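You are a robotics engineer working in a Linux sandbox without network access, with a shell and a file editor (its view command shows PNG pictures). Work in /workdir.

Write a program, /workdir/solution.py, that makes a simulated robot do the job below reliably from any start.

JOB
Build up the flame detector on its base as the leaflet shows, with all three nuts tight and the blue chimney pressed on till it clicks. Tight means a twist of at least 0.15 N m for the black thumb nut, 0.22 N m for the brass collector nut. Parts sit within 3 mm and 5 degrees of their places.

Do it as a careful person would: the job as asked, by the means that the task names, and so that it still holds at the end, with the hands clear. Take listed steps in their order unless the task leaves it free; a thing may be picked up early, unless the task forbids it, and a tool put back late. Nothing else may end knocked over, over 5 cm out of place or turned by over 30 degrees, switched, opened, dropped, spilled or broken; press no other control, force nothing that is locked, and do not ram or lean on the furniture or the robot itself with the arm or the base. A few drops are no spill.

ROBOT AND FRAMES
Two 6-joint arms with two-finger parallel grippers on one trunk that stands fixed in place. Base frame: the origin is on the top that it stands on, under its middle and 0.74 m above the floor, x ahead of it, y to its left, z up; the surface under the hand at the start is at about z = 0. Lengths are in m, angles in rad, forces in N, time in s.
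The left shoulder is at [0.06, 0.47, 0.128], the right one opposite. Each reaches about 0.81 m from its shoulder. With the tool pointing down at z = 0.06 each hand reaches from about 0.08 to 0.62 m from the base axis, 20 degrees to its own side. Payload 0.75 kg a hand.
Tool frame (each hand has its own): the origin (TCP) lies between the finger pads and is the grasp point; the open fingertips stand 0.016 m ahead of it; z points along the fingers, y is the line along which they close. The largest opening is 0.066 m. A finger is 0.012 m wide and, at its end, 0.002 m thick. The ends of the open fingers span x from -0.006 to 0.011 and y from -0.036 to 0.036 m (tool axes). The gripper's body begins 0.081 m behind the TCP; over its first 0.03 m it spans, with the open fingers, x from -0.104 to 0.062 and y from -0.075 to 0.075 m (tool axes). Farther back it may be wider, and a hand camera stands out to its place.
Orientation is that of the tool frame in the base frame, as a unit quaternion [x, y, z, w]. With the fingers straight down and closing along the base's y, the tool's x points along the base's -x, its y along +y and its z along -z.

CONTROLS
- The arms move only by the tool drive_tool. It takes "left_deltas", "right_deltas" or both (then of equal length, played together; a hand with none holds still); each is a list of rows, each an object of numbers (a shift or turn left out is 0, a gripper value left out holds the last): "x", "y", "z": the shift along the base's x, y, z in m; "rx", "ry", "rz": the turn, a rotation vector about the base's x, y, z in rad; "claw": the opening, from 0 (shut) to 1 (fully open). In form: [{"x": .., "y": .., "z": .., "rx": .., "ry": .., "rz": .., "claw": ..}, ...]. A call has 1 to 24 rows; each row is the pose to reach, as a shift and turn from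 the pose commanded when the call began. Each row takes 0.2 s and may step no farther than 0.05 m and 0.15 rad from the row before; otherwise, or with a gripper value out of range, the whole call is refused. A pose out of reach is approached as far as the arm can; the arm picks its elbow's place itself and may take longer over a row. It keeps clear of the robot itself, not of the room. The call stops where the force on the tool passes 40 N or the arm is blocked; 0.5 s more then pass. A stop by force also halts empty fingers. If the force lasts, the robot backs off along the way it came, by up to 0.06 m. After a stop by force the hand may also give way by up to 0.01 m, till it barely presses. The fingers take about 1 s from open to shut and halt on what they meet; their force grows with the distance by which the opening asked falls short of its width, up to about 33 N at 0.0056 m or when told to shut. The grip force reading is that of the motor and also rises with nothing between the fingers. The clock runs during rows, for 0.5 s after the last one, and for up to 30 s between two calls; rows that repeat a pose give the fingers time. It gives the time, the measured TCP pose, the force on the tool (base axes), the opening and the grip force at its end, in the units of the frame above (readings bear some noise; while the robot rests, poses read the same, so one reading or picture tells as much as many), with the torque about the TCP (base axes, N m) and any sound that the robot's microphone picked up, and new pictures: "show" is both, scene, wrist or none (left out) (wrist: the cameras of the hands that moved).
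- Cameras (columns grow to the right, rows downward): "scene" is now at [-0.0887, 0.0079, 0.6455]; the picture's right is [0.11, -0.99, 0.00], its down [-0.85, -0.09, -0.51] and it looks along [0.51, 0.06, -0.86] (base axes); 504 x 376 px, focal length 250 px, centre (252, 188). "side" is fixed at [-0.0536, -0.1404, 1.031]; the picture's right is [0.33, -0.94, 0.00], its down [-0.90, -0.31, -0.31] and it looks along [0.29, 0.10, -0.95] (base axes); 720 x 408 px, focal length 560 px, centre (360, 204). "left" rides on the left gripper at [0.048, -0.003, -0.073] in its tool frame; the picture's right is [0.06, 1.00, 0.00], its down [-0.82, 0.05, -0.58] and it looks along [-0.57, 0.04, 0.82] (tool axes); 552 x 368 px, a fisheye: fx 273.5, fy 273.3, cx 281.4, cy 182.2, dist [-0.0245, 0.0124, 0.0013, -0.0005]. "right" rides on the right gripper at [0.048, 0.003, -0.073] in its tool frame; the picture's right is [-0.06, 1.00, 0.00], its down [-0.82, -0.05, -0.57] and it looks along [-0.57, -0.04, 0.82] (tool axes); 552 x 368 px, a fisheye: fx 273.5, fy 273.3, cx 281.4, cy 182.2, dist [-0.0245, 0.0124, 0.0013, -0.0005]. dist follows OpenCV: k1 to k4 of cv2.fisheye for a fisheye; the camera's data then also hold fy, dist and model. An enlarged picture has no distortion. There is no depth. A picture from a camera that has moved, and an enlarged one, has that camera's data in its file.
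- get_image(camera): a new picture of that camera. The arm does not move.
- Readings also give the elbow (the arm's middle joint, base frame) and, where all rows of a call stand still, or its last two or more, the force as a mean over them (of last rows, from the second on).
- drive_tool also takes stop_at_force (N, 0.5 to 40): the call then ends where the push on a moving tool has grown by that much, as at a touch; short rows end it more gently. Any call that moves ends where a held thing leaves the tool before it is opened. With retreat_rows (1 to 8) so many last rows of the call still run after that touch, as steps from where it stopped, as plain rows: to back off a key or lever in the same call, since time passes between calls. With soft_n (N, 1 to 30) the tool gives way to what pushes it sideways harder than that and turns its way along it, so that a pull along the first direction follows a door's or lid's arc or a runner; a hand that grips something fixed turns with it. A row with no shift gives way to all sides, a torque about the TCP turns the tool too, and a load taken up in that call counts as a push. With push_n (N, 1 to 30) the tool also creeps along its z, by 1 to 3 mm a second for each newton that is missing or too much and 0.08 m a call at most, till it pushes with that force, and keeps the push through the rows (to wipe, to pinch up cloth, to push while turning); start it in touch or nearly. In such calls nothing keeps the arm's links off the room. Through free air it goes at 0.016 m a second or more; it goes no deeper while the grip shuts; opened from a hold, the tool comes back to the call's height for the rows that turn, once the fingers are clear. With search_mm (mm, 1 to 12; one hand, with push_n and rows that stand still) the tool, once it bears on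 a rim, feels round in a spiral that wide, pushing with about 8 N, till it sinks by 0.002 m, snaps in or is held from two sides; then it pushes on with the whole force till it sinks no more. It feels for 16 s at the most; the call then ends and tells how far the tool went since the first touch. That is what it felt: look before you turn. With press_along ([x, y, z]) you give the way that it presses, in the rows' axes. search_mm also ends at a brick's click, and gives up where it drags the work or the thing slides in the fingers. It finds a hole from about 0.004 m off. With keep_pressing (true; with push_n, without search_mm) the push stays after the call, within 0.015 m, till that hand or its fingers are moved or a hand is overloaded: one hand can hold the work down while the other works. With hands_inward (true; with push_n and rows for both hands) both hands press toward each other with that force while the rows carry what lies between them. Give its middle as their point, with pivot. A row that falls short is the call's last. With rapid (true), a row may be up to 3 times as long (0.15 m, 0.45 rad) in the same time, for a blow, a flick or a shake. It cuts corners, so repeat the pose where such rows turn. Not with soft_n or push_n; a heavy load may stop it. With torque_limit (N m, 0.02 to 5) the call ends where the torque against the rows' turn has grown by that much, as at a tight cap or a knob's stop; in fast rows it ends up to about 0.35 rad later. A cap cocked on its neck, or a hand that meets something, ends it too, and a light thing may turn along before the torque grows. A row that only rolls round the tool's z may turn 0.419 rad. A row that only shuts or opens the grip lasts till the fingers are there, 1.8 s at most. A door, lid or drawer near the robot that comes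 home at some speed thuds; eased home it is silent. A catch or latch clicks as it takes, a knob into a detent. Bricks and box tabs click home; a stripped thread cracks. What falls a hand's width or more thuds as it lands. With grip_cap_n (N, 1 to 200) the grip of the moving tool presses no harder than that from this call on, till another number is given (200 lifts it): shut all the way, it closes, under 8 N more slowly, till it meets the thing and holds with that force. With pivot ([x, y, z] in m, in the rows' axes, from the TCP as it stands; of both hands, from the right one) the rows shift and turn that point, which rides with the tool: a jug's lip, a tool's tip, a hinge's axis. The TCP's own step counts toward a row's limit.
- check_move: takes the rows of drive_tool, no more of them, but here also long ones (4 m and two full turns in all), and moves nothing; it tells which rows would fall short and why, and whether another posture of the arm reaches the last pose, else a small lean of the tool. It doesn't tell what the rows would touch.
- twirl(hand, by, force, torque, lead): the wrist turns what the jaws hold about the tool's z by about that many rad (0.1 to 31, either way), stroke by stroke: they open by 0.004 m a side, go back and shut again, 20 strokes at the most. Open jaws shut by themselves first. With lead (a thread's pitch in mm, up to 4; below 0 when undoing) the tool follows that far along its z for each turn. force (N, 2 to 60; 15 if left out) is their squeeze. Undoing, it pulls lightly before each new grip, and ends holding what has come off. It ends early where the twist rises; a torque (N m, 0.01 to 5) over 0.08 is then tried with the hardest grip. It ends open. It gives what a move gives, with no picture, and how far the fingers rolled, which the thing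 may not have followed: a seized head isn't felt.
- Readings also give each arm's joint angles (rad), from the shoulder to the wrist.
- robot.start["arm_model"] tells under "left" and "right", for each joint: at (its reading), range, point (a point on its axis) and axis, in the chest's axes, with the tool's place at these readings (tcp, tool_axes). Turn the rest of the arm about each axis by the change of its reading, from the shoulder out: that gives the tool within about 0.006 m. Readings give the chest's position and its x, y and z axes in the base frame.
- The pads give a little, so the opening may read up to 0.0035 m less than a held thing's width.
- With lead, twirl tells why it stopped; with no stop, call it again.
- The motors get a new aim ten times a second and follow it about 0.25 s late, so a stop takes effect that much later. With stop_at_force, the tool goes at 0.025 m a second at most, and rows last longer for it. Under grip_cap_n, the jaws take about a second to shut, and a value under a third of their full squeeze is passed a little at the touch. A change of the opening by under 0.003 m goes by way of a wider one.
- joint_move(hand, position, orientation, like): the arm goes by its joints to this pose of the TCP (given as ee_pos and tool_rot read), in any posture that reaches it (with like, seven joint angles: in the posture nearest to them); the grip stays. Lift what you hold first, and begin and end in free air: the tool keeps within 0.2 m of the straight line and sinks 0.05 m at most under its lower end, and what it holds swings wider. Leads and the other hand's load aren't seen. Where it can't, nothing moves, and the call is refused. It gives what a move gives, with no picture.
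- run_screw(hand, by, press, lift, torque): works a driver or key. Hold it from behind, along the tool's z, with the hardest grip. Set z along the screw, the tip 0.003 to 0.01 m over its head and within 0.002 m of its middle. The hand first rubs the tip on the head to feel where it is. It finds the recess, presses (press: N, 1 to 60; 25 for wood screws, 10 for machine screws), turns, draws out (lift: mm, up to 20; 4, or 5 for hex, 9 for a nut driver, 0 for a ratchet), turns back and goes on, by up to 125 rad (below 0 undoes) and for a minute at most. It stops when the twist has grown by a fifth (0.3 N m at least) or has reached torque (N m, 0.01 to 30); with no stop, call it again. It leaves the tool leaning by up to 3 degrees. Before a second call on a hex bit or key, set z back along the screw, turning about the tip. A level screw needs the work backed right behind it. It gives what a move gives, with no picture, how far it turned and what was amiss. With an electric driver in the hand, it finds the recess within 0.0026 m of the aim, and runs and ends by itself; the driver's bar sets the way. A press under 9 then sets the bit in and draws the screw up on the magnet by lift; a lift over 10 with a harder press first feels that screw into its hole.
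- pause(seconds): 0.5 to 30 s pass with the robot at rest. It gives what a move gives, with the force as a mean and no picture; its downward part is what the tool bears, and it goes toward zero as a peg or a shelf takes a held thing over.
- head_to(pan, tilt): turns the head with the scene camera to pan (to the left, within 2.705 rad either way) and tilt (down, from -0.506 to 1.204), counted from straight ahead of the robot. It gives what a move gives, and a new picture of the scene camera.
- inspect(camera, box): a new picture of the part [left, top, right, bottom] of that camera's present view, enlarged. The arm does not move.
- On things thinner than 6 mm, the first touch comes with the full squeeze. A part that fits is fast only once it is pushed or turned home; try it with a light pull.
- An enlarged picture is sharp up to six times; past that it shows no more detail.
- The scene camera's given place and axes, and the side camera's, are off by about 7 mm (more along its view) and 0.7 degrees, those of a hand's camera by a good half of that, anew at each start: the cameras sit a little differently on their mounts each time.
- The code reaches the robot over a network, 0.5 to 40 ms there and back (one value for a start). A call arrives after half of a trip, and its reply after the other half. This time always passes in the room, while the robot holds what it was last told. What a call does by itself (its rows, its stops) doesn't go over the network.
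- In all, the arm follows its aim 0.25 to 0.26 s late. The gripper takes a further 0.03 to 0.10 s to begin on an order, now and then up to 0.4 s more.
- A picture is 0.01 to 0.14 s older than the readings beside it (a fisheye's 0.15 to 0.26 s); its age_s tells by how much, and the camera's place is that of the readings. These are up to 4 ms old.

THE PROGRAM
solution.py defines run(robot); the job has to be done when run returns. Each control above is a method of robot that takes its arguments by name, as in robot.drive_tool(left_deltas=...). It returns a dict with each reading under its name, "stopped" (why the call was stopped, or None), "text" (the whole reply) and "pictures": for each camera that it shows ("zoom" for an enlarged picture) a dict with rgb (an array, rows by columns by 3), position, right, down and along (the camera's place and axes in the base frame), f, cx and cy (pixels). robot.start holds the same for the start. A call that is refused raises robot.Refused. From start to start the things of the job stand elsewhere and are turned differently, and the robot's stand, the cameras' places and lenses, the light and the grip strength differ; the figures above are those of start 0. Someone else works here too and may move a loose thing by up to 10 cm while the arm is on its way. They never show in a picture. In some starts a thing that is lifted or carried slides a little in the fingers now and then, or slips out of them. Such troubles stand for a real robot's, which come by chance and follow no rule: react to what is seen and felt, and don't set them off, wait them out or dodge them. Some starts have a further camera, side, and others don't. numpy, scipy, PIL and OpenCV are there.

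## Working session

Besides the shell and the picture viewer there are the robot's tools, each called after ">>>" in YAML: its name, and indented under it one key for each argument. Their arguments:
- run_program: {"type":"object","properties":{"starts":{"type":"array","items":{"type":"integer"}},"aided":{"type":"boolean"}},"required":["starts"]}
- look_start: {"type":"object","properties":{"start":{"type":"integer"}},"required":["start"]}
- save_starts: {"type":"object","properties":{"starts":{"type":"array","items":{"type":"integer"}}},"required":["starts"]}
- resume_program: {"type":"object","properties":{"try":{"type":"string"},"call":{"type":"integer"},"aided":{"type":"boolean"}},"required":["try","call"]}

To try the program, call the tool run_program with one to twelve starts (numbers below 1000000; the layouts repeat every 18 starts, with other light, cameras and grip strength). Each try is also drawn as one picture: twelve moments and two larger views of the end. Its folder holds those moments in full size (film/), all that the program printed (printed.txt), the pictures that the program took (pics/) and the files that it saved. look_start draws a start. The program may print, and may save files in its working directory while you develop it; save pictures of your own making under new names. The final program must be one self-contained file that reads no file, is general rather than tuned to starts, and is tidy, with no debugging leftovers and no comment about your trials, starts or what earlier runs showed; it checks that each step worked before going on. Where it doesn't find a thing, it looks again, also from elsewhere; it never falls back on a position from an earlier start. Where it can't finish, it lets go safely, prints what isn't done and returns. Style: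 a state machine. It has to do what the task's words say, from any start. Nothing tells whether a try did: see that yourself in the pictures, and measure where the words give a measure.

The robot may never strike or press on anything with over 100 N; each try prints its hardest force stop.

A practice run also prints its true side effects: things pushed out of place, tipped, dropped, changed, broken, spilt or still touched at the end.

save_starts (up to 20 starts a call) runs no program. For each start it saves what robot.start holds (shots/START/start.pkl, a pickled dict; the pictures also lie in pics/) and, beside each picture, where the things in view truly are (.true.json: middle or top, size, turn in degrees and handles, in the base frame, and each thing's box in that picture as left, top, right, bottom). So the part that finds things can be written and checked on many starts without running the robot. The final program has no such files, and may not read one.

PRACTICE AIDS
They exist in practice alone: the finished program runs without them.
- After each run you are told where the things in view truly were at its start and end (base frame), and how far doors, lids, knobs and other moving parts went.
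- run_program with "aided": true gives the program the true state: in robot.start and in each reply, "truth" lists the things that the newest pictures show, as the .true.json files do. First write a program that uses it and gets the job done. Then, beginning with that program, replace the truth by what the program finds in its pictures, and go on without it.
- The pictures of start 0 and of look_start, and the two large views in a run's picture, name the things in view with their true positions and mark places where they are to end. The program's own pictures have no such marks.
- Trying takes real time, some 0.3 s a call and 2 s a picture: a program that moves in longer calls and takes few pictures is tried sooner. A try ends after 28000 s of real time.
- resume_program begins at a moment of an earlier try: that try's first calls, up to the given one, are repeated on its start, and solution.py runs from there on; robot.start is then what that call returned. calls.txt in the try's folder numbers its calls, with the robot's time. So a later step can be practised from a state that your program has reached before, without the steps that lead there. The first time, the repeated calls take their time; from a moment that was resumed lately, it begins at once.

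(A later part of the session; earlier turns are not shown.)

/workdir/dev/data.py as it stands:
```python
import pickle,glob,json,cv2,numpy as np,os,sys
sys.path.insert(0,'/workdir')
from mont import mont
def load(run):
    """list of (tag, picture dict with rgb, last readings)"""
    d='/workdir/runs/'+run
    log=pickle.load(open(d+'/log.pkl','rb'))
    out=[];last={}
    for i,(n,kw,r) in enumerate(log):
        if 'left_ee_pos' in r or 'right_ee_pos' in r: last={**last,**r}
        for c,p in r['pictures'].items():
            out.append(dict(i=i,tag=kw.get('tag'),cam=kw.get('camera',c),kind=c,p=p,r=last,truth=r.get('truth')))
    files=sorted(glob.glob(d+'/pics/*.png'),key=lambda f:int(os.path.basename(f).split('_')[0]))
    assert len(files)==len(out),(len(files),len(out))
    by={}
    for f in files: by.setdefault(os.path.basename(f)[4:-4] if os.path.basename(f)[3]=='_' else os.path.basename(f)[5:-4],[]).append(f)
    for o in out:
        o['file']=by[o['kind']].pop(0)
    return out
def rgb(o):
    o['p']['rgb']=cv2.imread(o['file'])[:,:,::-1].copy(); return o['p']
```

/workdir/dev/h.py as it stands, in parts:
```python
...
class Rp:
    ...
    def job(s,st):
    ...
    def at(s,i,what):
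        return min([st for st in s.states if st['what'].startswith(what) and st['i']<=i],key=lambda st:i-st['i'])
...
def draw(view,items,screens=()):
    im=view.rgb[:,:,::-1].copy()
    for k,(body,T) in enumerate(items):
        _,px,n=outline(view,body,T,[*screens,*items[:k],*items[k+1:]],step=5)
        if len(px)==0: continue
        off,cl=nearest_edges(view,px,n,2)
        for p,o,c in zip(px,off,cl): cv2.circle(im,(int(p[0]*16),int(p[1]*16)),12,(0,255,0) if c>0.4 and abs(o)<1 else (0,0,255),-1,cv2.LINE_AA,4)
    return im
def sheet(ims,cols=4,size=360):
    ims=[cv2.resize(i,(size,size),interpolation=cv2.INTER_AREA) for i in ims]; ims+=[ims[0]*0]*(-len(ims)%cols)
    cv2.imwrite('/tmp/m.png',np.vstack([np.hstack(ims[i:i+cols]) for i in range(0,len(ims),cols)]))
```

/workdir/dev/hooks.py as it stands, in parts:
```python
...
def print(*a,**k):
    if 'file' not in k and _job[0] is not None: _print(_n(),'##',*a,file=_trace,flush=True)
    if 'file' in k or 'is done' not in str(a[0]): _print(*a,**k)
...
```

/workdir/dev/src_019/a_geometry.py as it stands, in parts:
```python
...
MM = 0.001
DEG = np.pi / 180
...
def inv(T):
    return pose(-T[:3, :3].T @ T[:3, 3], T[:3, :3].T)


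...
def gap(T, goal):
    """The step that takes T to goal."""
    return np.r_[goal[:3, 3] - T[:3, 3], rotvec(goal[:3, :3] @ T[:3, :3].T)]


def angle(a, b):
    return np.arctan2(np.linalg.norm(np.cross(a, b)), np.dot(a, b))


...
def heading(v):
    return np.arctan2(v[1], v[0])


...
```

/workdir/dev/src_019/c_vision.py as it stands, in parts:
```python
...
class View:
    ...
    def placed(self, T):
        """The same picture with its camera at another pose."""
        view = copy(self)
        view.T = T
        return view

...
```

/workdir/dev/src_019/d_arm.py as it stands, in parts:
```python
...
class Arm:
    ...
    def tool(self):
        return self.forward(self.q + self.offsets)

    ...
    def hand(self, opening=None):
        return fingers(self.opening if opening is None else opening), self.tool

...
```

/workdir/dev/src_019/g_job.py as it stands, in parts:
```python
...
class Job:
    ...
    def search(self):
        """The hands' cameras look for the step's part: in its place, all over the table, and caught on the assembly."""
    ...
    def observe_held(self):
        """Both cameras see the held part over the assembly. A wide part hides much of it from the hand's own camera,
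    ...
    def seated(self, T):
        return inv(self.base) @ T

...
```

View /tmp/m.png

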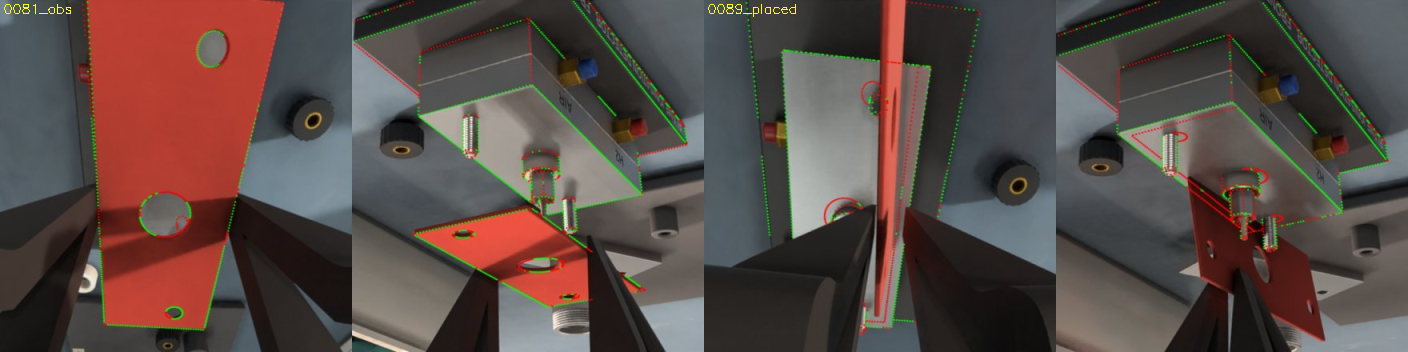

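```bash
cd /workdir && cat dev/h.py; cat dev/hov.py; cat dev/hooks.py | head -150
```

```text
"""harness: rebuilds a Job at a state dumped by the hooks"""
exec(open('/workdir/dev/lib.py').read())
sys.path.insert(0,'/workdir/dev')
from data import load
class Rp:
    class Refused(Exception): pass
    def __init__(s,run):
        s.run=run; s.LOG=pickle.load(open(f'/workdir/runs/{run}/log.pkl','rb')); s.FILES={(o['i'],o['kind']):o['file'] for o in load(run)}; s.i=0; s.start=s.reply(0)
        s.states=pickle.load(open(f'/workdir/runs/{run}/states.pkl','rb'))
    def reply(s,i):
        r=dict(s.LOG[i][2]); r['pictures']={c:dict(p,rgb=cv2.imread(s.FILES[i,c])[:,:,::-1].copy()) for c,p in r['pictures'].items()}; return r
    def inspect(s,camera,box):
        c=[]; i=s.i+1
        while i<len(s.LOG) and s.LOG[i][0]=='inspect':
            if s.LOG[i][1]['camera']==camera: c.append(i)
            i+=1
        s.end=max(c); return s.reply(min(c,key=lambda i:np.abs(np.array(s.LOG[i][1]['box'])-box).sum()))
    def job(s,st):
        j=Job(s); s.i=st['i']; th=lambda t:None if t is None else Thing(KINDS[t[0]],t[1].copy(),t[2]); w=j.world
        for a,d in zip(j.arms,st['arms']): a.__dict__.update(d)
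        if st['side']=='right': j.arm,j.other=j.other,j.arm
        j.link,j.base,w.base,j.held,j.fast,j.tries,j.calibrated=st['link'] if st['link'].ndim==1 else apply(st['link'],st['wbase'][:3,3])-st['wbase'][:3,3],st['base'],st['wbase'],st['held'],st['fast'],st['tries'],True
        w.fitted=[th(t) for t in st['fitted']]; w.loose=[th(t) for t in st['loose']]; j.thing=th(st['thing'])
        for t in w.loose:
            if j.thing and t.kind is j.thing.kind and np.allclose(t.T,j.thing.T): j.thing=t
        w.boards=[(HOUSING_BOARD if h else COLLECTOR_BOARD,T) for h,T in st['boards']]; w.backdrop=Backdrop(*st['backdrop']); j.scene.correction=st['corr']; return j
    def at(s,i,what):
        return min([st for st in s.states if st['what'].startswith(what) and st['i']<=i],key=lambda st:i-st['i'])
    def truth(s,name,near,i=None):
        for i in range(i or s.end,-1,-1):
            p=[t for t in s.LOG[i][2].get('truth') or [] if t['name']==name]
            if p: t=min(p,key=lambda t:length(np.array(t['centre'])-near)); return np.array(t['centre']),t['yaw'],t['tilt']
def draw(view,items,screens=()):
    im=view.rgb[:,:,::-1].copy()
    for k,(body,T) in enumerate(items):
        _,px,n=outline(view,body,T,[*screens,*items[:k],*items[k+1:]],step=5)
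        if len(px)==0: continue
        off,cl=nearest_edges(view,px,n,2)
        for p,o,c in zip(px,off,cl): cv2.circle(im,(int(p[0]*16),int(p[1]*16)),12,(0,255,0) if c>0.4 and abs(o)<1 else (0,0,255),-1,cv2.LINE_AA,4)
    return im
def sheet(ims,cols=4,size=360):
    ims=[cv2.resize(i,(size,size),interpolation=cv2.INTER_AREA) for i in ims]; ims+=[ims[0]*0]*(-len(ims)%cols)
    cv2.imwrite('/tmp/m.png',np.vstack([np.hstack(ims[i:i+cols]) for i in range(0,len(ims),cols)]))
"""hov.py run...: where the part is at the first look over its place"""
import sys,re
clear=[48,68,68,56,56,94,102,129.5,129.5,129.5]; place={3:(8,-48),4:(8,48)}
rows={}
for run in sys.argv[1:]:
    st=None
    for l in open(f'/workdir/runs/{run}/trace.txt'):
        m=re.search(r'== (\w+) (\d+)',l)
        if m: prev,st=st,(m[1],int(m[2]))
        m=re.search(r' obs .*? p \[(.*?)\]',l)
        if m and st[0]=='HOVER' and prev[0]=='CARRY':
            p=list(map(float,m[1].split())); x,y=place.get(st[1],(0,0)); rows.setdefault(st[1],[]).append('%d(%d)'%(p[2]-clear[st[1]],((p[0]-x)**2+(p[1]-y)**2)**.5))
for k,v in sorted(rows.items()): print(k,' '.join(v))


# ---- dev only: trace ----
import traceback as _tb, pickle as _pickle, time as _time
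np.set_printoptions(precision=1,suppress=True,linewidth=250)
_trace=open('trace.txt','w'); _job=[None]; _last={}; _states=[]
def _n(): return len(_job[0].robot.log)-1
def _say(*a): print(_n(),*a,file=_trace,flush=True)
def _draw(view,items,screens=()):
    im=view.rgb[:,:,::-1].copy()
    for k,(body,T) in enumerate(items):
        _,px,n=outline(view,body,T,[*screens,*items[:k],*items[k+1:]],step=5)
        if len(px)==0: continue
        off,cl=nearest_edges(view,px,n,2)
        for p,o,c in zip(px,off,cl): cv2.circle(im,(int(p[0]*16),int(p[1]*16)),12,(0,255,0) if c>0.4 and abs(o)<1 else (0,0,255),-1,cv2.LINE_AA,4)
    return im
def _save(name,ims): cv2.imwrite('%04d_%s.jpg'%(_n(),name),np.hstack([cv2.resize(i,(440,440),interpolation=cv2.INTER_AREA) for i in ims]),[1,85])
def _true(j,name,near):
    for n,kw,r in j.robot.log[::-1]:
        T=[t for t in r.get('truth') or [] if t['name']==name]
        if T:
            t=min(T,key=lambda t:length(np.array(t['centre'])-near)); return np.array(t['centre']),t['yaw'],t['tilt']
        if n=='drive_tool': return None
def _tr(j,near=None):
    t=_true(j,j.step.kind.name,j.arm.tool[:3,3] if near is None else near); b=_true(j,'detector base',0)
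    if t is None or b is None: return ''
    B=pose([*b[0][:2],0.004],about_z((b[1]+90)*DEG))
    return 'TRUE %s yaw %d tilt %d base %s %d'%(apply(inv(B),t[0])/MM-j.step.kind.middle[2]/MM*Z,t[1]-b[1],t[2],b[0][:2]/MM,b[1])
def _wrap(cls,name,after,before=None):
    f=getattr(cls,name)
    def g(self,*a,**k):
        pre=None
        try: pre=before(self,*a,**k) if before else None
        except Exception: _say('HOOK',_tb.format_exc()[-300:])
        try: r=f(self,*a,**k)
        except (ValueError,IndexError,TypeError,AttributeError,KeyError): _say('EXC',name,_tb.format_exc()[-700:]); raise
        try: after(self,r,pre,*a,**k)
        except Exception: _say('HOOK',_tb.format_exc()[-300:])
        return r
    g.__name__=name; setattr(cls,name,g)
def _pp(T): return 'p %s tilt %.1f yaw %.1f'%(T[:3,3]/MM,angle(T[:3,2],Z)/DEG,heading(T[:3,0])/DEG)
def _t(j): return [r['t'] for n,k,r in j.robot.log if 't' in r][-1]
def _dump(j,what):
    th=lambda t:None if t is None else (t.kind.name,t.T.copy(),t.caught)
    _states.append(dict(i=_n(),what=what,side=j.arm.side,link=j.link,base=j.base,wbase=j.world.base,held=j.held,thing=th(j.thing),fitted=[th(t) for t in j.world.fitted],loose=[th(t) for t in j.world.loose],
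        boards=[(b is HOUSING_BOARD,T) for b,T in j.world.boards],backdrop=(j.world.backdrop.ys,j.world.backdrop.xs),corr=j.scene.correction,fast=j.fast,tries=j.tries,in_line=j.in_line,setbacks=list(j.setbacks),
        arms=[{k:v for k,v in a.__dict__.items() if k not in('robot','lens')} for a in j.arms]))
_wrap(Job,'__init__',lambda j,r,p,robot:_job.__setitem__(0,j))
for _s in('survey','calibrate','choose','search','pick','carry','hover','insert','set_down','check','screw','centre','loosen','press','recover','finish','give_up'):
    _wrap(Job,_s,lambda *a:None,lambda j,_s=_s:(_say('==',_s.upper(),len(j.world.fitted),j.arm.side,'t',_t(j)),_dump(j,_s)))
_wrap(Job,'solve_offsets',lambda j,r,p,s,b:len(s) in(4,8) and _say('offsets',j.arms[0].offsets/DEG,j.arms[1].offsets/DEG,'base',j.world.base[:2,3]/MM,round(heading(j.world.base[:3,0])/DEG,1)))
_locate=locate
def locate(view,body,guesses,radius,belief,screens=(),*a,**k):
    f=_locate(view,body,guesses,radius,belief,screens,*a,**k); _last['loc0']=_last.get('loc'); _last['loc']=(view,body,f,screens); return f
_fit_pair=fit_pair
def fit_pair(own,watching,bodies,poses,*a):
    r=_fit_pair(own,watching,bodies,poses,*a)
    if 'pair' not in _last or r[2].support>_last['pair'][3][2].support+0.02: _last['pair']=(own,[v.placed(r[2].T@inv(poses[2])@v.T) for v in watching],bodies,r)
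    return r
def _parts(sc,r,p,view,kinds,screens=(),caught=False):
    w=sc.world; j=_job[0]; im=view.rgb[:,:,::-1].copy(); s=''
    for b,T in w.robot+w.fixtures()+[(t.kind.body,t.T) for t in w.loose]:
        for q in outline(view,b,T,step=3)[1]: cv2.circle(im,(int(q[0]),int(q[1])),1,(0,255,0),-1)
    cv2.imwrite('%04d_scene.jpg'%_n(),im,[1,80])
    for t in w.loose:
        if t.kind in kinds:
            tt=_true(j,t.kind.name,t.middle); s+=' %s %s %.0f'%(t.kind.name.split()[-1][:4],((t.middle-(tt[0] if tt else 0))/MM).round().astype(int),angle(t.T[:3,2],Z)/DEG)+('/%d'%tt[2] if tt else '?')
    _say('parts',s,'MISSING' if any(w.missing(k) for k in kinds) else '',[k.name for k in kinds if w.missing(k)])
_wrap(Scene,'find_parts',_parts)
def _examined(j,r,T,rough):
    v,b,f,sc=_last['loc']; _save('exam',[_draw(v,[(b,f.T)],sc)]); m=apply(f.T,j.thing.kind.middle); t=_true(j,j.thing.kind.name,m)
    _say('exam',j.thing.kind.name,r,'%.2f'%f.support,'mid',m/MM,'tilt %.0f'%(angle(f.T[:3,2],Z)/DEG),'moved',(m-apply(T,j.thing.kind.middle))/MM,*(('err',(m-t[0])/MM,'tilt',t[2]) if t else ()))
_wrap(Job,'examine',_examined,lambda j,rough:(_dump(j,'examine%d'%rough),j.thing.T)[1])
def _planned(p,r,t0,step,thing):
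    g=r[1]
    _say('plan %.1f'%r[0],*((g.arm.side,'lean %.0f'%(angle(g.held[:3,2],-Z)/DEG),'tool',g.tool(thing.T)[:3,2].round(2).tolist(),'open %.0f'%(g.opening/MM)) if g else ()),'cpu %.1f'%(_time.process_time()-t0))
_wrap(Planner,'plan',_planned,lambda *a:_time.process_time())
def _held(j): return 'held %s axis %s'%(apply(j.held,j.thing.kind.waist)/MM,j.held[:2,2]/DEG)
def _carried(j,r,h):
    v,b,f,sc=_last['loc']; _save('held',[_draw(v,[(b,j.arm.tool@j.held)],sc)]); _say('in hand %.2f'%f.support,_held(j),'change',gap(h,j.held)[:3]/MM,gap(h,j.held)[3:]/DEG,'w %.1f'%(j.arm.opening/MM))
_wrap(Job,'carry',_carried,lambda j:j.held)
def _viewed(j,r,p,f): _last.update(views=r,sup=[]); _last.pop('pair',None)
_wrap(Job,'take_views',_viewed)
_wrap(Job,'find_assembly',lambda j,r,p,*a:_last['sup'].append(round(float(r.support),2)))
def _shot(j,name):
    if 'pair' in _last:
        own,watching,bodies,r=_last['pair']; _last['sup'].append(tuple(round(float(f.support),2) for f in r[:2]))
        _save(name,[_draw(v,[(bodies[0],r[0].T),(bodies[1],r[1].T)],[j.arm.hand()]) for v in own+watching])
    else: _save(name,[v.rgb[:,:,::-1] for v in sum(_last['views'],[])])
_wrap(Job,'refine',lambda j,r,p,*a:_shot(j,'obs' if j.held is not None else 'placed'))
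def _observed(j,r,h):
    T=j.arm.tool@j.held; _say('obs',_last['sup'],_pp(j.seated(T)),'change',gap(h,j.held)[:3]/MM,gap(h,j.held)[3:]/DEG,_tr(j))
_wrap(Job,'observe_held',_observed,lambda j:(_dump(j,'observe_held'),j.held)[1])
def _placed(j,r,p):
    if 'pair' not in _last: _shot(j,'placed')
    _say('placed',_last['sup'],'NONE' if r is None else _pp(j.seated(r)),_tr(j,j.target(j.step.seat[2,3])[:3,3]))
_wrap(Job,'observe_placed',_placed,lambda j:_dump(j,'observe_placed'))
def _settled(a,r,n,goal,within,tries,straight=0,point=np.zeros(3)):
    _say('  settle calls',_n()-n,'miss',(apply(goal,point)-apply(a.tool,point))/MM,gap(a.tool,goal)[3:]/DEG)
_wrap(Arm,'settle',_settled,lambda *a,**k:_n())
def _extra(r): return [l[:90] for l in r['text'].split('\n') if l.strip() and not l.startswith(('left_','right_','chest','head','t:','left joints','right joints','stops so'))]
_wrap(Arm,'push',lambda a,r,T,shift,force:_say('  push',shift/MM,'went',gap(T,a.tool)[:3]/MM,'F',a.force,'w %.1f'%(a.opening/MM),_extra(r),_tr(_job[0])),lambda a,*x:a.tool)
_wrap(Arm,'rise',lambda a,r,T,h,way=Z:_say('  rise %.0f'%(h/MM),'went',gap(T,a.tool)[:3]/MM,'w %.1f'%(a.opening/MM),_extra(a.robot.log[-1][2])),lambda a,*x:a.tool)
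def _rolled(a,r,p,strokes,force=200,sink=0):
    j=_job[0]; _say('  roll',[(round(o/MM),round(float(t),2)) for o,t in strokes],'M %.2f'%r,'w %.1f'%(a.opening/MM),'tcp',j.seated(a.tool)[:3,3]/MM,'F',a.force,'g %.0f'%a.squeeze,_extra(a.robot.log[-1][2]),_tr(j))
_wrap(Arm,'roll',_rolled)
_wrap(Job,'tighten',lambda j,r,p,span,idle,place:_say('  tighten rolled %.2f'%r,'fast',j.fast,'idle %.2f'%idle))
_print=print
def print(*a,**k):
    if 'file' not in k and _job[0] is not None: _print(_n(),'##',*a,file=_trace,flush=True)
    if 'file' in k or 'is done' not in str(a[0]): _print(*a,**k)
_wrap(Arm,'may_pass',lambda a,r,t0,poses:r or _say('  GUARD',a.robot.log[-1][2]['text'][:150],'wall %.1f'%(_time.time()-t0)),lambda *a:_time.time())
def _tubed(j,r,p):
    v,b,f,sc=_last['loc']; n=_last['loc0'][2]; _save('tube',[_draw(v,[(BRASS_NUT.body,n.T),(b,f.T)],[j.arm.hand()])])
    e=(inv(n.T)@f.T)[:3,3]; w=n.T[:3,:3]@(e*[1,1,0]); a=j.arm
    _say('  tube off %.2f'%(r/MM),'raw y %.2f x %.2f'%(w@a.tool[:3,1]/MM,w@a.tool[:3,0]/MM),'xy',(w[:2]/MM).round(2).tolist(),'above %.1f'%(e[2]/MM-34),'sup %.2f %.2f'%(n.support,f.support),'top in tool',apply(inv(a.tool)@n.T,34*MM*Z)/MM)
_wrap(Job,'observe_tube',_tubed,lambda j:_dump(j,'observe_tube'))
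_wrap(Arm,'grip',lambda a,r,p,o,force=200:(a.opening<22*MM and _job[0].step.clamps or _extra(a.robot.log[-1][2])) and _say('  grip %.2f'%(o/MM),'w %.1f g %.1f'%(a.opening/MM,a.squeeze),_extra(a.robot.log[-1][2])))
```

```bash
cd /workdir && cat src/c_vision.py
```

```text
# ---------------------------------------------------------------------------
# Fitting solids to the edges in a picture
# ---------------------------------------------------------------------------

FAINT, SHARP = 0.07, 0.12
EDGE_NOISE = 1.5


def camera_pose(picture):
    axes = np.column_stack([picture["right"], picture["down"], picture["along"]])
    return pose(picture["position"], Rotation.from_matrix(axes).as_matrix())


class View:
    """An enlarged (pinhole) picture with the pose of its camera."""

    def __init__(self, picture, T):
        self.T, self.f, self.rgb = T, picture["f"], picture["rgb"]
        self.centre = np.array([picture["cx"], picture["cy"]]) - 0.5
        self.size = np.array(self.rgb.shape[1::-1])
        self.light = np.log(self.rgb.astype(np.float32) + 30)
        self.cache = {}

    def placed(self, T):
        """The same picture with its camera at another pose."""
        view = copy(self)
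        view.T = T
        return view

    @property
    def eye(self):
        return self.T[:3, 3]

    def project(self, points):
        local = apply(inv(self.T), points)
        return self.centre + self.f * local[..., :2] / np.maximum(local[..., 2:], 1e-3)

    def ray(self, pixel):
        return self.T[:3, :3] @ np.r_[(np.asarray(pixel) - self.centre) / self.f, 1]

    def depth(self, point):
        return (point - self.eye) @ self.T[:3, 2]

    def on_level(self, pixel, z):
        ray = self.ray(pixel)
        return self.eye + ray * (z - self.eye[2]) / ray[2]

    def coloured(self, colour):
        """Where the picture has this colour."""
        if "tones" not in self.cache:
            red, green, blue = cv2.split(cv2.blur(self.light, (3, 3)))
            brightness = (red + green + blue) / 3
            self.cache["tones"] = np.dstack([brightness - np.median(brightness), red - green, green - blue])
        return cv2.inRange(self.cache["tones"], *np.transpose(colour).astype(float)) > 0

    def covered(self, body, T, grow=0):
        """Where the body stands in the picture, grown by so many pixels."""
        eye, mask = apply(inv(T), self.eye), np.zeros(self.size[::-1], np.uint8)
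        pixels = self.project(apply(T, body.corners))
        low, high = np.clip([pixels.min(0) - 3, pixels.max(0) + 3], 0, self.size).astype(int)
        if (high - low).min() > 2:
            count = np.minimum((high - low) // 2, 110)
            spots = grid(*[low[k] - 0.5 + (np.arange(count[k]) + 0.5) * (high - low)[k] / count[k] for k in (0, 1)])
            rays = np.c_[(spots - self.centre) / self.f, np.ones(len(spots))]
            hit = body.hides(apply(inv(T) @ self.T, 1.2 * rays), eye).reshape(count[::-1])
            mask[low[1]:high[1], low[0]:high[0]] = cv2.resize(hit.astype(np.uint8), tuple(high - low))
        return cv2.dilate(mask, np.ones((2 * grow + 1,) * 2)) > 0

    def slopes(self, blur, keep=True):
        """Brightness slopes along columns and rows, scaled so that a step reads as its height."""
        if blur in self.cache:
            return self.cache[blur]
        soft = cv2.GaussianBlur(self.light, (0, 0), blur)
        slopes = [cv2.Sobel(soft, cv2.CV_32F, *d, scale=np.hypot(blur, 1.0) * 2.5 / 8) for d in ((1, 0), (0, 1))]
        if keep:
            self.cache[blur] = slopes
        return slopes

    def sharp(self):
        gx, gy = self.slopes(0.8)
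        return (gx * gx + gy * gy).mean(2) > SHARP ** 2

    def directions(self, shrink):
        """Edge directions as doubled angles, near unit length on any clear edge."""
        if ("directions", shrink) not in self.cache:
            gx, gy = self.slopes(max(0.8, 0.45 * shrink), keep=False)
            field = np.dstack([(gx * gx - gy * gy).mean(2), (2 * gx * gy).mean(2)])
            field /= (gx * gx + gy * gy).mean(2)[..., None] + FAINT ** 2
            if shrink > 1:
                rows, columns = self.size[::-1] // shrink * shrink
                field = cv2.resize(field[:rows, :columns], None, fx=1 / shrink, fy=1 / shrink,
                                   interpolation=cv2.INTER_AREA)
            self.cache["directions", shrink] = field
        return self.cache["directions", shrink]


def outline(view, body, T, screens=(), step=5.0, clip=True):
    """The body's visible edge points: their places, pixels and normals in the picture."""
    eye = apply(inv(T), view.eye)
    points, directions = body.edges(eye, step * max(view.depth(T[:3, 3]), 0.03) / view.f)
    seen = ~body.hides(points, eye)
    points, directions = apply(T, points[seen]), directions[seen] @ T[:3, :3].T
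    pixels = view.project(points)
    along = view.project(points + 1e-5 * directions) - pixels
    stretch = np.linalg.norm(along, axis=1)
    seen = stretch > 0.15 * 1e-5 * view.f / view.depth(T[:3, 3])
    if clip:
        seen &= ((pixels > 2) & (pixels < view.size - 3)).all(1)
    for other, U in screens:
        back = inv(U)
        seen &= ~other.hides(apply(back, points), apply(back, view.eye))
    normals = np.c_[along[:, 1], -along[:, 0]][seen] / stretch[seen, None]
    return points[seen], pixels[seen], normals


def sample(image, pixels):
    pixels = pixels.astype(np.float32)
    return cv2.remap(image, pixels[..., 0], pixels[..., 1], cv2.INTER_LINEAR, borderMode=cv2.BORDER_REPLICATE)


def nearest_edges(view, pixels, normals, reach):
    """Along each normal, the offset (px) of the most likely edge, and how clear it is (0 to 1)."""
    stride = 0.5 if reach <= 3 else 1.0
    offsets = np.arange(-reach - stride, reach + 1.5 * stride, stride)
    spots = pixels[:, None] + offsets[None, :, None] * normals[:, None]
    gx, gy = [sample(g, spots) for g in view.slopes(0.8 if reach <= 4 else 1.5)]
    nx, ny = normals[:, None, None, 0], normals[:, None, None, 1]
    across, along = ((gx * nx + gy * ny) ** 2).mean(2), ((gy * nx - gx * ny) ** 2).mean(2)
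    clear = np.maximum(across - 3 * along, 0) / (across + FAINT ** 2)
    height = np.sqrt(across)
    before, middle, after = height[:, :-2], height[:, 1:-1], height[:, 2:]
    merit = ((middle >= before) & (middle > after)) * clear[:, 1:-1] * middle ** 0.25
    merit *= np.exp(-0.5 * (offsets[1:-1] / (0.6 * reach)) ** 2)
    pick = np.arange(len(pixels)), merit.argmax(1)
    bend = np.minimum(before[pick] - 2 * middle[pick] + after[pick], -1e-6)
    offset = offsets[1:-1][pick[1]] + stride * np.clip(0.5 * (before[pick] - after[pick]) / bend, -0.5, 0.5)
    return offset, clear[:, 1:-1][pick] * (merit[pick] > 0)


def pixel_shifts(view, points, normals):
    """How far each edge point's pixel moves along its normal as the point moves (px per m)."""
    local = apply(inv(view.T), points)
    slope = np.c_[normals, -(normals * local[:, :2]).sum(1) / local[:, 2]] * (view.f / local[:, 2:])
    return slope @ view.T[:3, :3].T


class Fit:
    """A pose, the share of the body's outline that was found there, and how many edge points that outline has."""

    def __init__(self, T, support=0.0, count=1000):
        self.T, self.support, self.count = T, support, count


class Belief:
    """How far a body may be from its expected pose: standard deviations, along these axes, of the place of one of
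    its points and of its turn."""

    def __init__(self, shift, turn, axes=np.eye(3), point=np.zeros(3)):
        self.point = point
        self.scale = np.kron(np.eye(2), axes.T) / np.r_[np.broadcast_to(shift, 3), np.broadcast_to(turn, 3)][:, None]

    def stiffness(self, T):
        lever = np.block([[np.eye(3), np.cross(T[:3, :3] @ self.point, np.eye(3))], [np.zeros((3, 3)), np.eye(3)]])
        return lever.T @ self.scale.T @ self.scale @ lever


def edge_rows(view, body, T, screens, reach):
    """For the body's edge points: the places, how their pixels move with them, and the nearest edges."""
    points, pixels, normals = outline(view, body, T, screens)
    if not len(points):
        return points, points, np.zeros(0), np.zeros(0)
    return points, pixel_shifts(view, points, normals), *nearest_edges(view, pixels, normals, reach)


def moving(points, shifts, T):
    """How the pixels move with a step of this pose."""
    return np.c_[shifts, np.cross(points - T[:3, 3], shifts)]


def robust_step(J, offset, clear, stiffness, pull, reach):
    """The step that best explains the offsets, and how well each edge point agrees with it."""
    step = np.zeros(len(pull))
    for scale in np.array([1, 0.5, 0.3, 0.3]) * reach:
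        weight = clear / (1 + ((offset - J @ step) / scale) ** 2) ** 2 / (EDGE_NOISE * max(1, reach / 4)) ** 2
        step = np.linalg.solve(J.T @ (weight[:, None] * J) + stiffness, J.T @ (weight * offset) + pull)
    return step, clear * np.exp(-0.5 * (offset - J @ step) ** 2)


def fit(views, body, T, belief, screens=(), reaches=(10, 6, 4, 3, 2, 2), expected=None):
    """Draws the body's pose onto the edges in the views, held to the expected pose by the belief."""
    expected = T if expected is None else expected
    stiffness, support = belief.stiffness(expected), 0.0
    for reach in reaches:
        points, shifts, offset, clear = map(np.concatenate, zip(*[edge_rows(view, body, T, screens, reach)
                                                                  for view in views]))
        if len(points) < 12:
            return Fit(T)
        step, agreed = robust_step(moving(points, shifts, T), offset, clear, stiffness,
                                   stiffness @ gap(T, expected), reach)
        T, support = nudged(T, step), agreed.mean()
    return Fit(T, support, len(points))


def fit_pair(own, watching, bodies, poses, beliefs, screens, reaches):
    """Fits two bodies at once in the views of two cameras. The third pose carries the watching camera, whose place is
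    known only roughly. Gives a fit for each pose; the last one has the support of both bodies."""
    expected, mounts = poses, [inv(poses[2]) @ view.T for view in watching]
    stiffness = block_diag(*[belief.stiffness(T) for belief, T in zip(beliefs, expected)])
    for reach in reaches:
        rows = []
        for view in own + [view.placed(poses[2] @ mount) for view, mount in zip(watching, mounts)]:
            for k in (0, 1):
                points, shifts, offset, clear = edge_rows(view, bodies[k], poses[k],
                                                          [*screens, (bodies[1 - k], poses[1 - k])], reach)
                J = np.zeros((len(points), 18))
                J[:, 6 * k:6 * k + 6] = moving(points, shifts, poses[k])
                J[:, 12:] = -moving(points, shifts, poses[2]) * (view not in own)
                rows.append((J, offset, clear, np.full(len(points), k)))
        J, offset, clear, owner = map(np.concatenate, zip(*rows))
        step, agreed = robust_step(J, offset, clear, stiffness,
                                   stiffness @ np.concatenate([gap(*pair) for pair in zip(poses, expected)]), reach)
        poses = [nudged(T, part) for T, part in zip(poses, step.reshape(3, 6))]
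    return [Fit(T, agreed[which].sum() / max(which.sum(), 30))
            for T, which in zip(poses, (owner == 0, owner == 1, owner >= 0))]


def firmness(view, body, T, screens=()):
    """The support that the body's outline has in its weakest direction: straight edges alone give little, and the
    screens' own edges none."""
    _, pixels, normals = outline(view, body, T, screens, 2.5)
    if len(pixels) < 12:
        return 0.0
    offset, clear = nearest_edges(view, pixels, normals, 2)
    for other, U in screens:
        clear *= KDTree(outline(view, other, U, step=2.5)[1]).query(pixels)[0] > 4
    facing = (normals @ np.array([level(a / 2)[:2] for a in all_round(8)]).T) ** 4
    return ((clear * np.exp(-0.5 * offset ** 2)) @ facing / (facing.sum(0) + 1)).min()


def in_sight(view, body, T, screens):
    """1 if most of the body's outline is in the view and not screened; less where only a little of it is."""
    whole = len(outline(view, body, T, clip=False)[0])
    return min(1.0, len(outline(view, body, T, screens)[0]) / (0.6 * whole + 1))


def best(fits):
    """The fit with the most edges found beyond those that chance would give."""
    return max(fits, key=lambda found: (found.support - 0.15) * found.count)


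def slide(view, body, T, radius, screens=(), peaks=1):
    """Slides the body's outline over the picture, up to radius (m) sideways.
    Gives the best places as (score, pose)."""
    _, pixels, normals = outline(view, body, T, screens, clip=False)
    if len(pixels) < 12:
        return []
    depth = view.depth(T[:3, 3])
    shrink = int(np.clip(np.ptp(pixels, axis=0).max() / 45, 1, 6))
    field = view.directions(shrink)
    reach = int(radius * view.f / depth / shrink) + 1
    cells = np.round((pixels + 0.5) / shrink - 0.5).astype(int)
    low, high = cells.min(0), cells.max(0) + 1
    if (high - low).max() > 600:
        return []
    stencil = np.zeros((*(high - low)[::-1], 2), np.float32)
    doubled = np.c_[normals[:, 0] ** 2 - normals[:, 1] ** 2, 2 * normals[:, 0] * normals[:, 1]]
    np.add.at(stencil, (cells[:, 1] - low[1], cells[:, 0] - low[0]), doubled / len(cells))
    window = cv2.warpAffine(field, np.c_[np.eye(2), reach - low], tuple(high - low + 2 * reach),
                            flags=cv2.INTER_NEAREST)
    scores = cv2.matchTemplate(window, stencil, cv2.TM_CCORR)
    found = []
    for _ in range(peaks):
        _, score, _, place = cv2.minMaxLoc(scores)
        cv2.circle(scores, place, max(3, int((high - low).min() / 5)), -1, -1)
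        pixel = view.project(T[:3, 3]) + (np.array(place) - reach) * shrink
        ray, old = view.ray(pixel), T[:3, 3] - view.eye
        found.append((score, pose(view.eye + unit(ray) * np.linalg.norm(old), T[:3, :3])))
    return found


def locate(view, body, guesses, radius, belief, screens=(), peaks=2, keep=5, adjust=lambda T: T):
    """Finds a body from rough guesses of its pose: slides each, then fits the best few."""
    hits = sorted((hit for T in guesses for hit in slide(view, body, T, radius, screens, peaks)),
                  key=lambda hit: -hit[0])
    fits = []
    for start in [adjust(T) for _, T in hits[:keep]]:
        rough = fit([view], body, start, belief, screens, (12, 8, 6, 4, 3))
        fits.append(fit([view], body, rough.T, belief, screens, (3, 2, 2), start))
    return best(fits + [Fit(guesses[0])])


def nearer_and_farther(view, T, shares=(0.93, 1.0, 1.07)):
    return [pose(view.eye + share * (T[:3, 3] - view.eye), T[:3, :3]) for share in shares]
```

```bash
cd /workdir && cat dev/lib.py; cat > /tmp/a1.py <<'E'
exec(open('/workdir/dev/h.py').read())
np.set_printoptions(precision=1,suppress=True,linewidth=200)
r=Rp('019_start51'); st=r.at(79,'observe_held'); j=r.job(st)
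print('link',j.link/MM,'wbase',j.world.base[:3,3]/MM,heading(j.world.base[:3,0])/DEG)
fa=Job.find_assembly
def f(self,view,screens,guesses,turns):
    x=fa(self,view,screens,guesses,turns); print(' assembly',x.T[:3,3]/MM,heading(x.T[:3,0])/DEG,'tilt',angle(x.T[:3,2],Z)/DEG,x.support,x.count); return x
Job.find_assembly=f
fp=fit_pair
def fit_pair(own,watching,bodies,poses,*a):
    x=fp(own,watching,bodies,poses,*a); print('  pair from',poses[0][:3,3]/MM,'->',x[0].T[:3,3]/MM,[round(k.support,3) for k in x],'rel',(inv(x[0].T)@x[1].T)[:3,3]/MM,'watch',gap(poses[2],x[2].T)[:3]/MM); L.append((own,[v.placed(x[2].T@inv(poses[2])@v.T) for v in watching],bodies,x)); return x
L=[]
j.observe_held()
print('rel',j.seated(j.arm.tool@j.held)[:3,3]/MM,'link',j.link/MM)
ims=[]
for own,w,b,x in L:
    ims+=[draw(v,[(b[0],x[0].T),(b[1],x[1].T)],[j.arm.hand()]) for v in own+w]
sheet(ims,2,640)
E
python3 /tmp/a1.py
```

```text
import glob,pickle,json,time,sys
src=''.join(open(f).read() for f in sorted(glob.glob('/workdir/src/[a-g]_*.py')))
exec(compile(src,'SRC','exec'))
open('/tmp/SRC.py','w').write(src)
import linecache; linecache.cache['SRC']=(len(src),None,src.splitlines(True),'SRC')
np.set_printoptions(precision=1,suppress=True,linewidth=250)
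KINDS={k.name:k for k in (JET,GASKET,HOUSING,THUMB_NUT,INSULATOR,TUBE,BRASS_NUT,CHIMNEY)}
class Fake:
    def __init__(s,n): s.start=pickle.load(open(f'/workdir/shots/{n}/start.pkl','rb'))
def truth_of(n):
    out={}
    for f in glob.glob(f'/workdir/shots/{n}/pics/*.true.json'):
        d=json.load(open(f))
        for t in (d if isinstance(d,list) else d['things']): out[t['name'],tuple(t.get('centre',()))]=t
    return list(out.values())
def world_of(truth,arms,rng=None):
    w=World(arms); tall=[]
    for t in truth:
        c=np.array(t['centre']); R=about_z((t.get('yaw',0)+90)*DEG)
        if t['name']=='detector base': w.base=pose([*c[:2],0.004],R)
        elif t['name'] in KINDS:
            k=KINDS[t['name']]
            if t['tilt']>2: R=about_z(rng.uniform(0,6.3))@about_y(t['tilt']*DEG) if not k.keyed else R@about_y(t['tilt']*DEG)
            w.loose.append(Thing(k,pose(c-R@k.middle,R)))
        elif 'board' in t['name']: w.boards.append((HOUSING_BOARD if 'housing' in t['name'] else COLLECTOR_BOARD,pose([*c[:2],0],R)))
        elif t['name'] in('detector leaflet','white laundry tub'):
            a,b=t['size'][1]/2,t['size'][0]/2
            tall.append((grid(np.arange(-a,a,0.01),np.arange(-b,b,0.01),[0])@R.T+c)[:,:2])
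    P=np.vstack(tall); ys=np.arange(-0.6,0.6,0.005); w.backdrop=Backdrop(ys,[P[abs(P[:,1]-y)<0.012,0].min(initial=1) for y in ys]); return w
link [-1.1 -4.6  3.4] wbase [255.  -41.6   4. ] -1.0062229367579343
 assembly [255.1 -45.9   4.7] -0.7451344516889514 tilt 0.34292610445084887 0.6158009626486756 874
 assembly [263.6 -37.4  -1.3] -0.9997868009490555 tilt 0.8008504732741601 0.8677435863044352 50
  pair from [263.6 -37.4  -1.3] -> [263.6 -33.9  -1.9] [np.float64(0.629), np.float64(0.591), np.float64(0.612)] rel [ -5.8 -14.2  91.5] watch [-0.   3.5 -0.7]
  pair from [259.8 -34.9   0.2] -> [262.6 -31.1  -0.6] [np.float64(0.606), np.float64(0.671), np.float64(0.636)] rel [ -4.7 -14.8  90.8] watch [ 2.7  3.7 -0.8]
rel [ -4.7 -14.8  90.8] link [ 7.3  3.9 -2.6]
```

View /tmp/m.png

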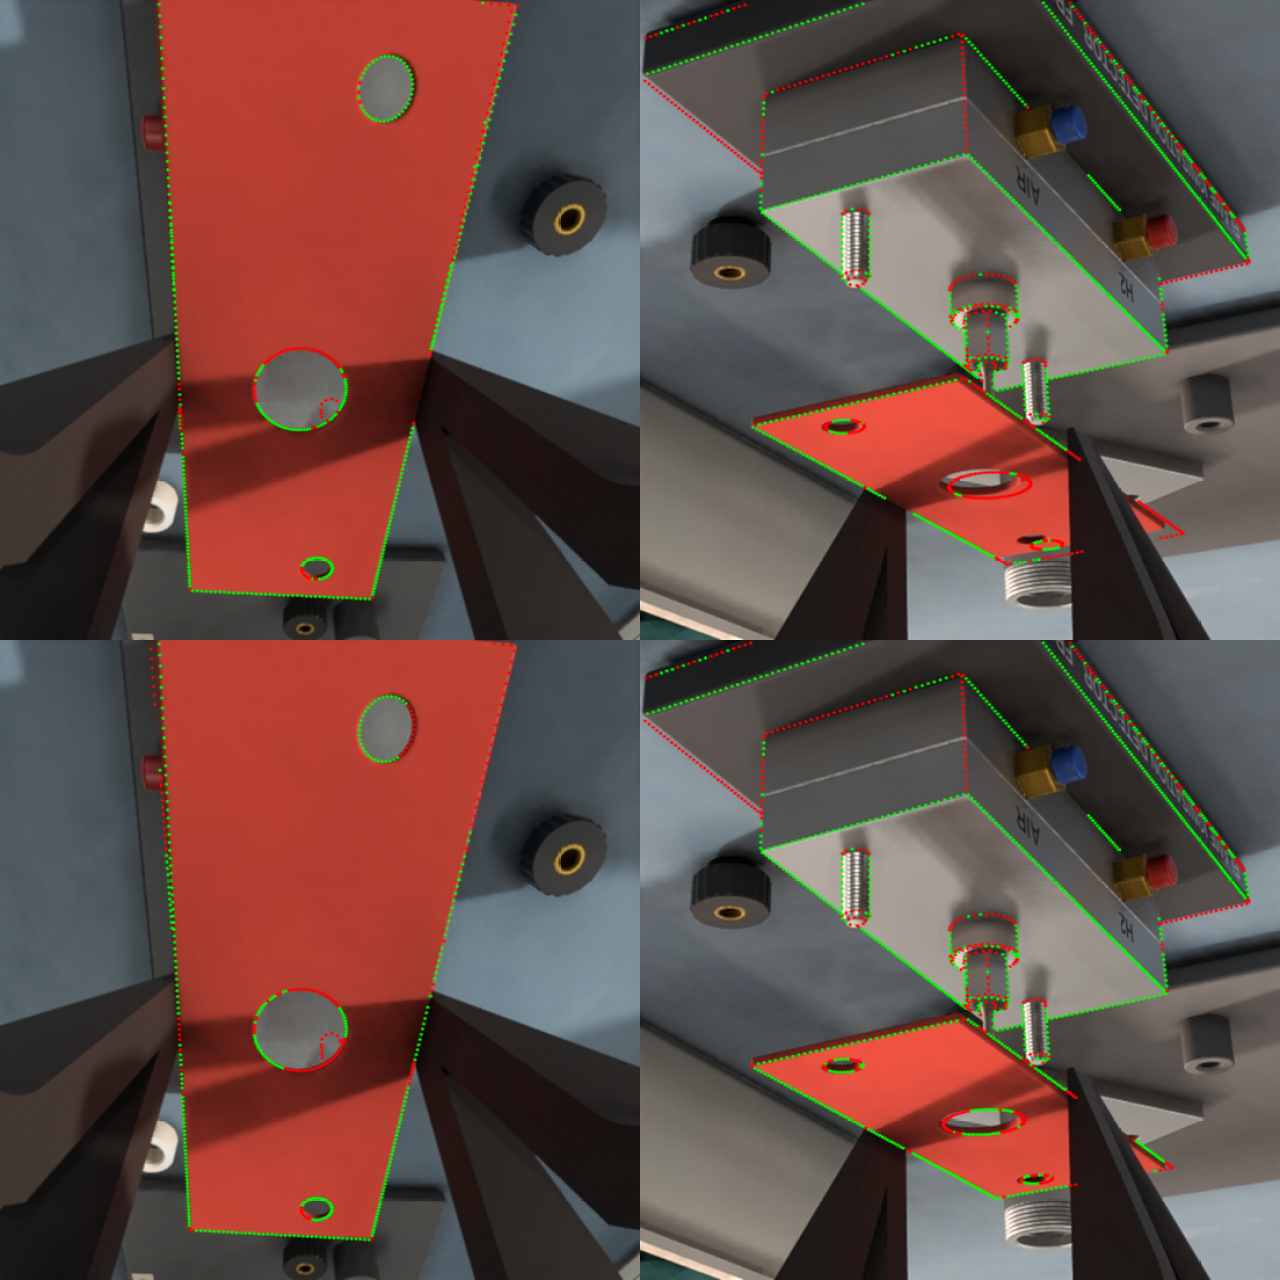

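```bash
cd /workdir && cat > dev/obserr.py <<'E'
"""obserr.py runs: errors of the observations of held parts"""
import sys,re,numpy as np
rows={}
for run in sys.argv[1:]:
    st=None
    for l in open(f'/workdir/runs/{run}/trace.txt'):
        m=re.search(r'== (\w+) (\d+)',l)
        if m: st=(int(m[2]),m[1])
        m=re.search(r'^(\d+) obs .*? p \[(.*?)\].*TRUE \[(.*?)\]',l)
        if m:
            e=np.array(m[2].split(),float)-np.array(m[3].split(),float)
            if st[0]==2: e-=[1.5,0,1.7]
            rows.setdefault(st,[]).append((np.linalg.norm(e),run,m[1]))
for k,v in sorted(rows.items()):
    e=np.array([x[0] for x in v]); print(k,len(v),'median %.1f'%np.median(e),'worst',[('%.1f'%a,b[:3]+b[9:],c) for a,b,c in sorted(v)[::-1][:4]])
E
python3 dev/obserr.py $(cd runs; ls -d 016* 017* 019*); ls runs | cut -c1-3 | uniq -c | tail -8; cat dev/t_obs.py 2>/dev/null | head -40; ls dev
```

```text
(0, 'HOVER') 27 median 1.0 worst [('1.7', '01747', '53'), ('1.5', '01956', '51'), ('1.4', '01738', '50'), ('1.2', '01950', '53')]
(0, 'INSERT') 54 median 0.7 worst [('1.9', '01739', '60'), ('1.7', '01635', '66'), ('1.3', '01633', '52'), ('1.2', '01950', '66')]
(1, 'HOVER') 28 median 1.4 worst [('12.3', '01951', '81'), ('8.9', '01958', '82'), ('5.6', '01746', '83'), ('5.5', '01747', '87')]
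(1, 'INSERT') 54 median 0.9 worst [('5.5', '01747', '90'), ('2.8', '01958', '86'), ('1.7', '01635', '94'), ('1.6', '01962', '90')]
(2, 'HOVER') 29 median 1.2 worst [('13.4', '01747', '125'), ('2.2', '01737', '122'), ('2.1', '01635', '135'), ('2.0', '01632', '108')]
(2, 'INSERT') 56 median 0.9 worst [('4.9', '01624', '135'), ('4.7', '01624', '122'), ('3.6', '01624', '129'), ('2.4', '01634', '115')]
(3, 'HOVER') 26 median 0.7 worst [('2.3', '01633', '159'), ('1.4', '01626', '146'), ('1.3', '01748', '161'), ('1.2', '01741', '142')]
(3, 'INSERT') 52 median 0.8 worst [('2.2', '01633', '165'), ('1.7', '01625', '148'), ('1.6', '01737', '160'), ('1.5', '01633', '173')]
(4, 'HOVER') 26 median 0.8 worst [('1.9', '01625', '270'), ('1.6', '01748', '266'), ('1.5', '01626', '242'), ('1.4', '01740', '292')]
(4, 'INSERT') 52 median 0.9 worst [('2.2', '01625', '276'), ('2.1', '01949', '274'), ('1.9', '01738', '286'), ('1.8', '01626', '247')]
(5, 'HOVER') 28 median 0.9 worst [('2.3', '01953', '439'), ('2.0', '01740', '427'), ('1.8', '01627', '384'), ('1.5', '01964', '342')]
(5, 'INSERT') 56 median 0.8 worst [('2.2', '01740', '440'), ('2.2', '01746', '351'), ('2.0', '01953', '451'), ('1.8', '01740', '432')]
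(6, 'HOVER') 31 median 1.8 worst [('5.3', '01631', '508'), ('4.2', '01626', '470'), ('3.3', '01958', '412'), ('3.1', '01740', '467')]
(6, 'INSERT') 57 median 1.4 worst [('4.8', '01631', '515'), ('4.6', '01626', '486'), ('4.4', '01626', '464'), ('4.0', '01626', '475')]
(7, 'HOVER') 26 median 1.1 worst [('2.2', '01634', '434'), ('2.1', '01953', '516'), ('2.0', '01958', '450'), ('1.8', '01627', '467')]
(7, 'INSERT') 52 median 0.9 worst [('1.9', '01740', '516'), ('1.9', '01958', '456'), ('1.6', '01964', '432'), ('1.6', '01740', '509')]
(8, 'HOVER') 28 median 1.1 worst [('2.6', '01740', '539'), ('2.3', '01953', '553'), ('1.9', '01625', '481'), ('1.8', '01746', '454')]
(8, 'INSERT') 53 median 1.0 worst [('2.6', '01736', '478'), ('2.0', '01740', '545'), ('2.0', '01737', '484'), ('1.8', '01953', '559')]
(9, 'HOVER') 26 median 1.1 worst [('1.9', '01953', '688'), ('1.8', '01624', '568'), ('1.7', '01740', '631'), ('1.6', '01625', '565')]
(9, 'INSERT') 50 median 0.8 worst [('1.5', '01634', '565'), ('1.5', '01627', '612'), ('1.4', '01627', '605'), ('1.4', '01949', '829')]
      1 012
      8 013
     12 014
      1 015
      9 016
      9 017
      1 018
      9 019
"""t_obs.py run[:from:to] ... : replays observations"""
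exec(open('/workdir/dev/h.py').read())
ims=[]; last={}
_fa=Job.find_assembly
def fa(s,*a): r=_fa(s,*a); last.setdefault('a',[]).append(r); return r
Job.find_assembly=fa
_fp=fit_pair
def fit_pair(own,watching,bodies,poses,*a):
    r=_fp(own,watching,bodies,poses,*a)
    if 'pair' not in last or r[2].support>last['pair'][3][2].support+0.02: last['pair']=(own,[v.placed(r[2].T@inv(poses[2])@v.T) for v in watching],bodies,r)
    return r
for arg in sys.argv[1:]:
    run,*sel=arg.split(':'); R=Rp(run); a,b=(int(sel[0]),int(sel[-1])) if sel else (0,1e9); prev=None
    for st in R.states:
        if not st['what'].startswith('observe') or not a-4<=st['i']<b: continue
        j=R.job(st); k=j.step.kind; t0=time.process_time(); last.clear()
        if prev and prev[0]==st['side'] and 'CHAIN' in __import__('os').environ: j.link,j.world.base=prev[1:]
        try:
            if j.held is not None: j.observe_held(); T=j.arm.tool@j.held
            else: T=j.observe_placed()
        except Setback as e: print(run,R.end,'setback',e,[round(f.support,2) for f in last.get('a',[])]); continue
        prev=st['side'],j.link,j.world.base; w,m=last['a']
        print(run,R.end,st['what'][8:],k.name[-8:],'%.2f %.2f turn %.1f link'%(w.support,m.support,length(gap(w.T,m.T)[3:])/DEG),j.link/MM,end=' ')
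        if 'pair' in last:
            own,watching,bodies,r=last['pair']; print('%.2f %.2f'%(r[0].support,r[1].support),end=' '); ims+=[draw(v,[(bodies[0],r[0].T),(bodies[1],r[1].T)],[j.arm.hand()]) for v in (own+watching)]
        if T is None: print('NONE'); continue
        t=R.truth(k.name,apply(T,k.middle)); bb=R.truth('detector base',0); S=j.seated(T); print(S[:3,3]/MM,'tilt %.1f'%(angle(S[:3,2],Z)/DEG),end=' ')
        if t and bb: B=pose([*bb[0][:2],0.004],about_z((bb[1]+90)*DEG)); print('err',(apply(S,k.middle)-apply(inv(B),t[0]))/MM,t[2],end=' ')
        print('cpu %.1f'%(time.process_time()-t0))
sheet(ims[:12])
again.py
aided.py
all_sc.sh
armerr.py
armerr2.py
armerr3.py
bad.awk
band.py
base_fits.pkl
build.sh
calls.py
data.py
dimfit.py
e1.py
e2.py
e3.py
e4.py
e5.py
e5lib.py
e6.py
e7.py
e8.py
e9.py
ed.py
h.py
heard.py
hooks.py
hov.py
jq.py
lag.py
lagfit.py
lib.py
m_all.py
m_base.py
m_base2.py
m_finger.py
m_finger2.py
m_jet.py
m_jet2.py
m_parts.py
obs.py
obserr.py
record.py
replay.py
resume.py
rl.sh
scenes.py
sol010.py
src_016
src_017
src_019
sum.sh
t_centre.py
t_exam.py
t_lying.py
t_obs.py
t_plan.py
t_sc.py
t_scene.py
t_srch.py
t_tube.py
t_twist.py
tr.sh
tt.py
unused.py
x_centre.py
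x_snap.py
xlib.py
```

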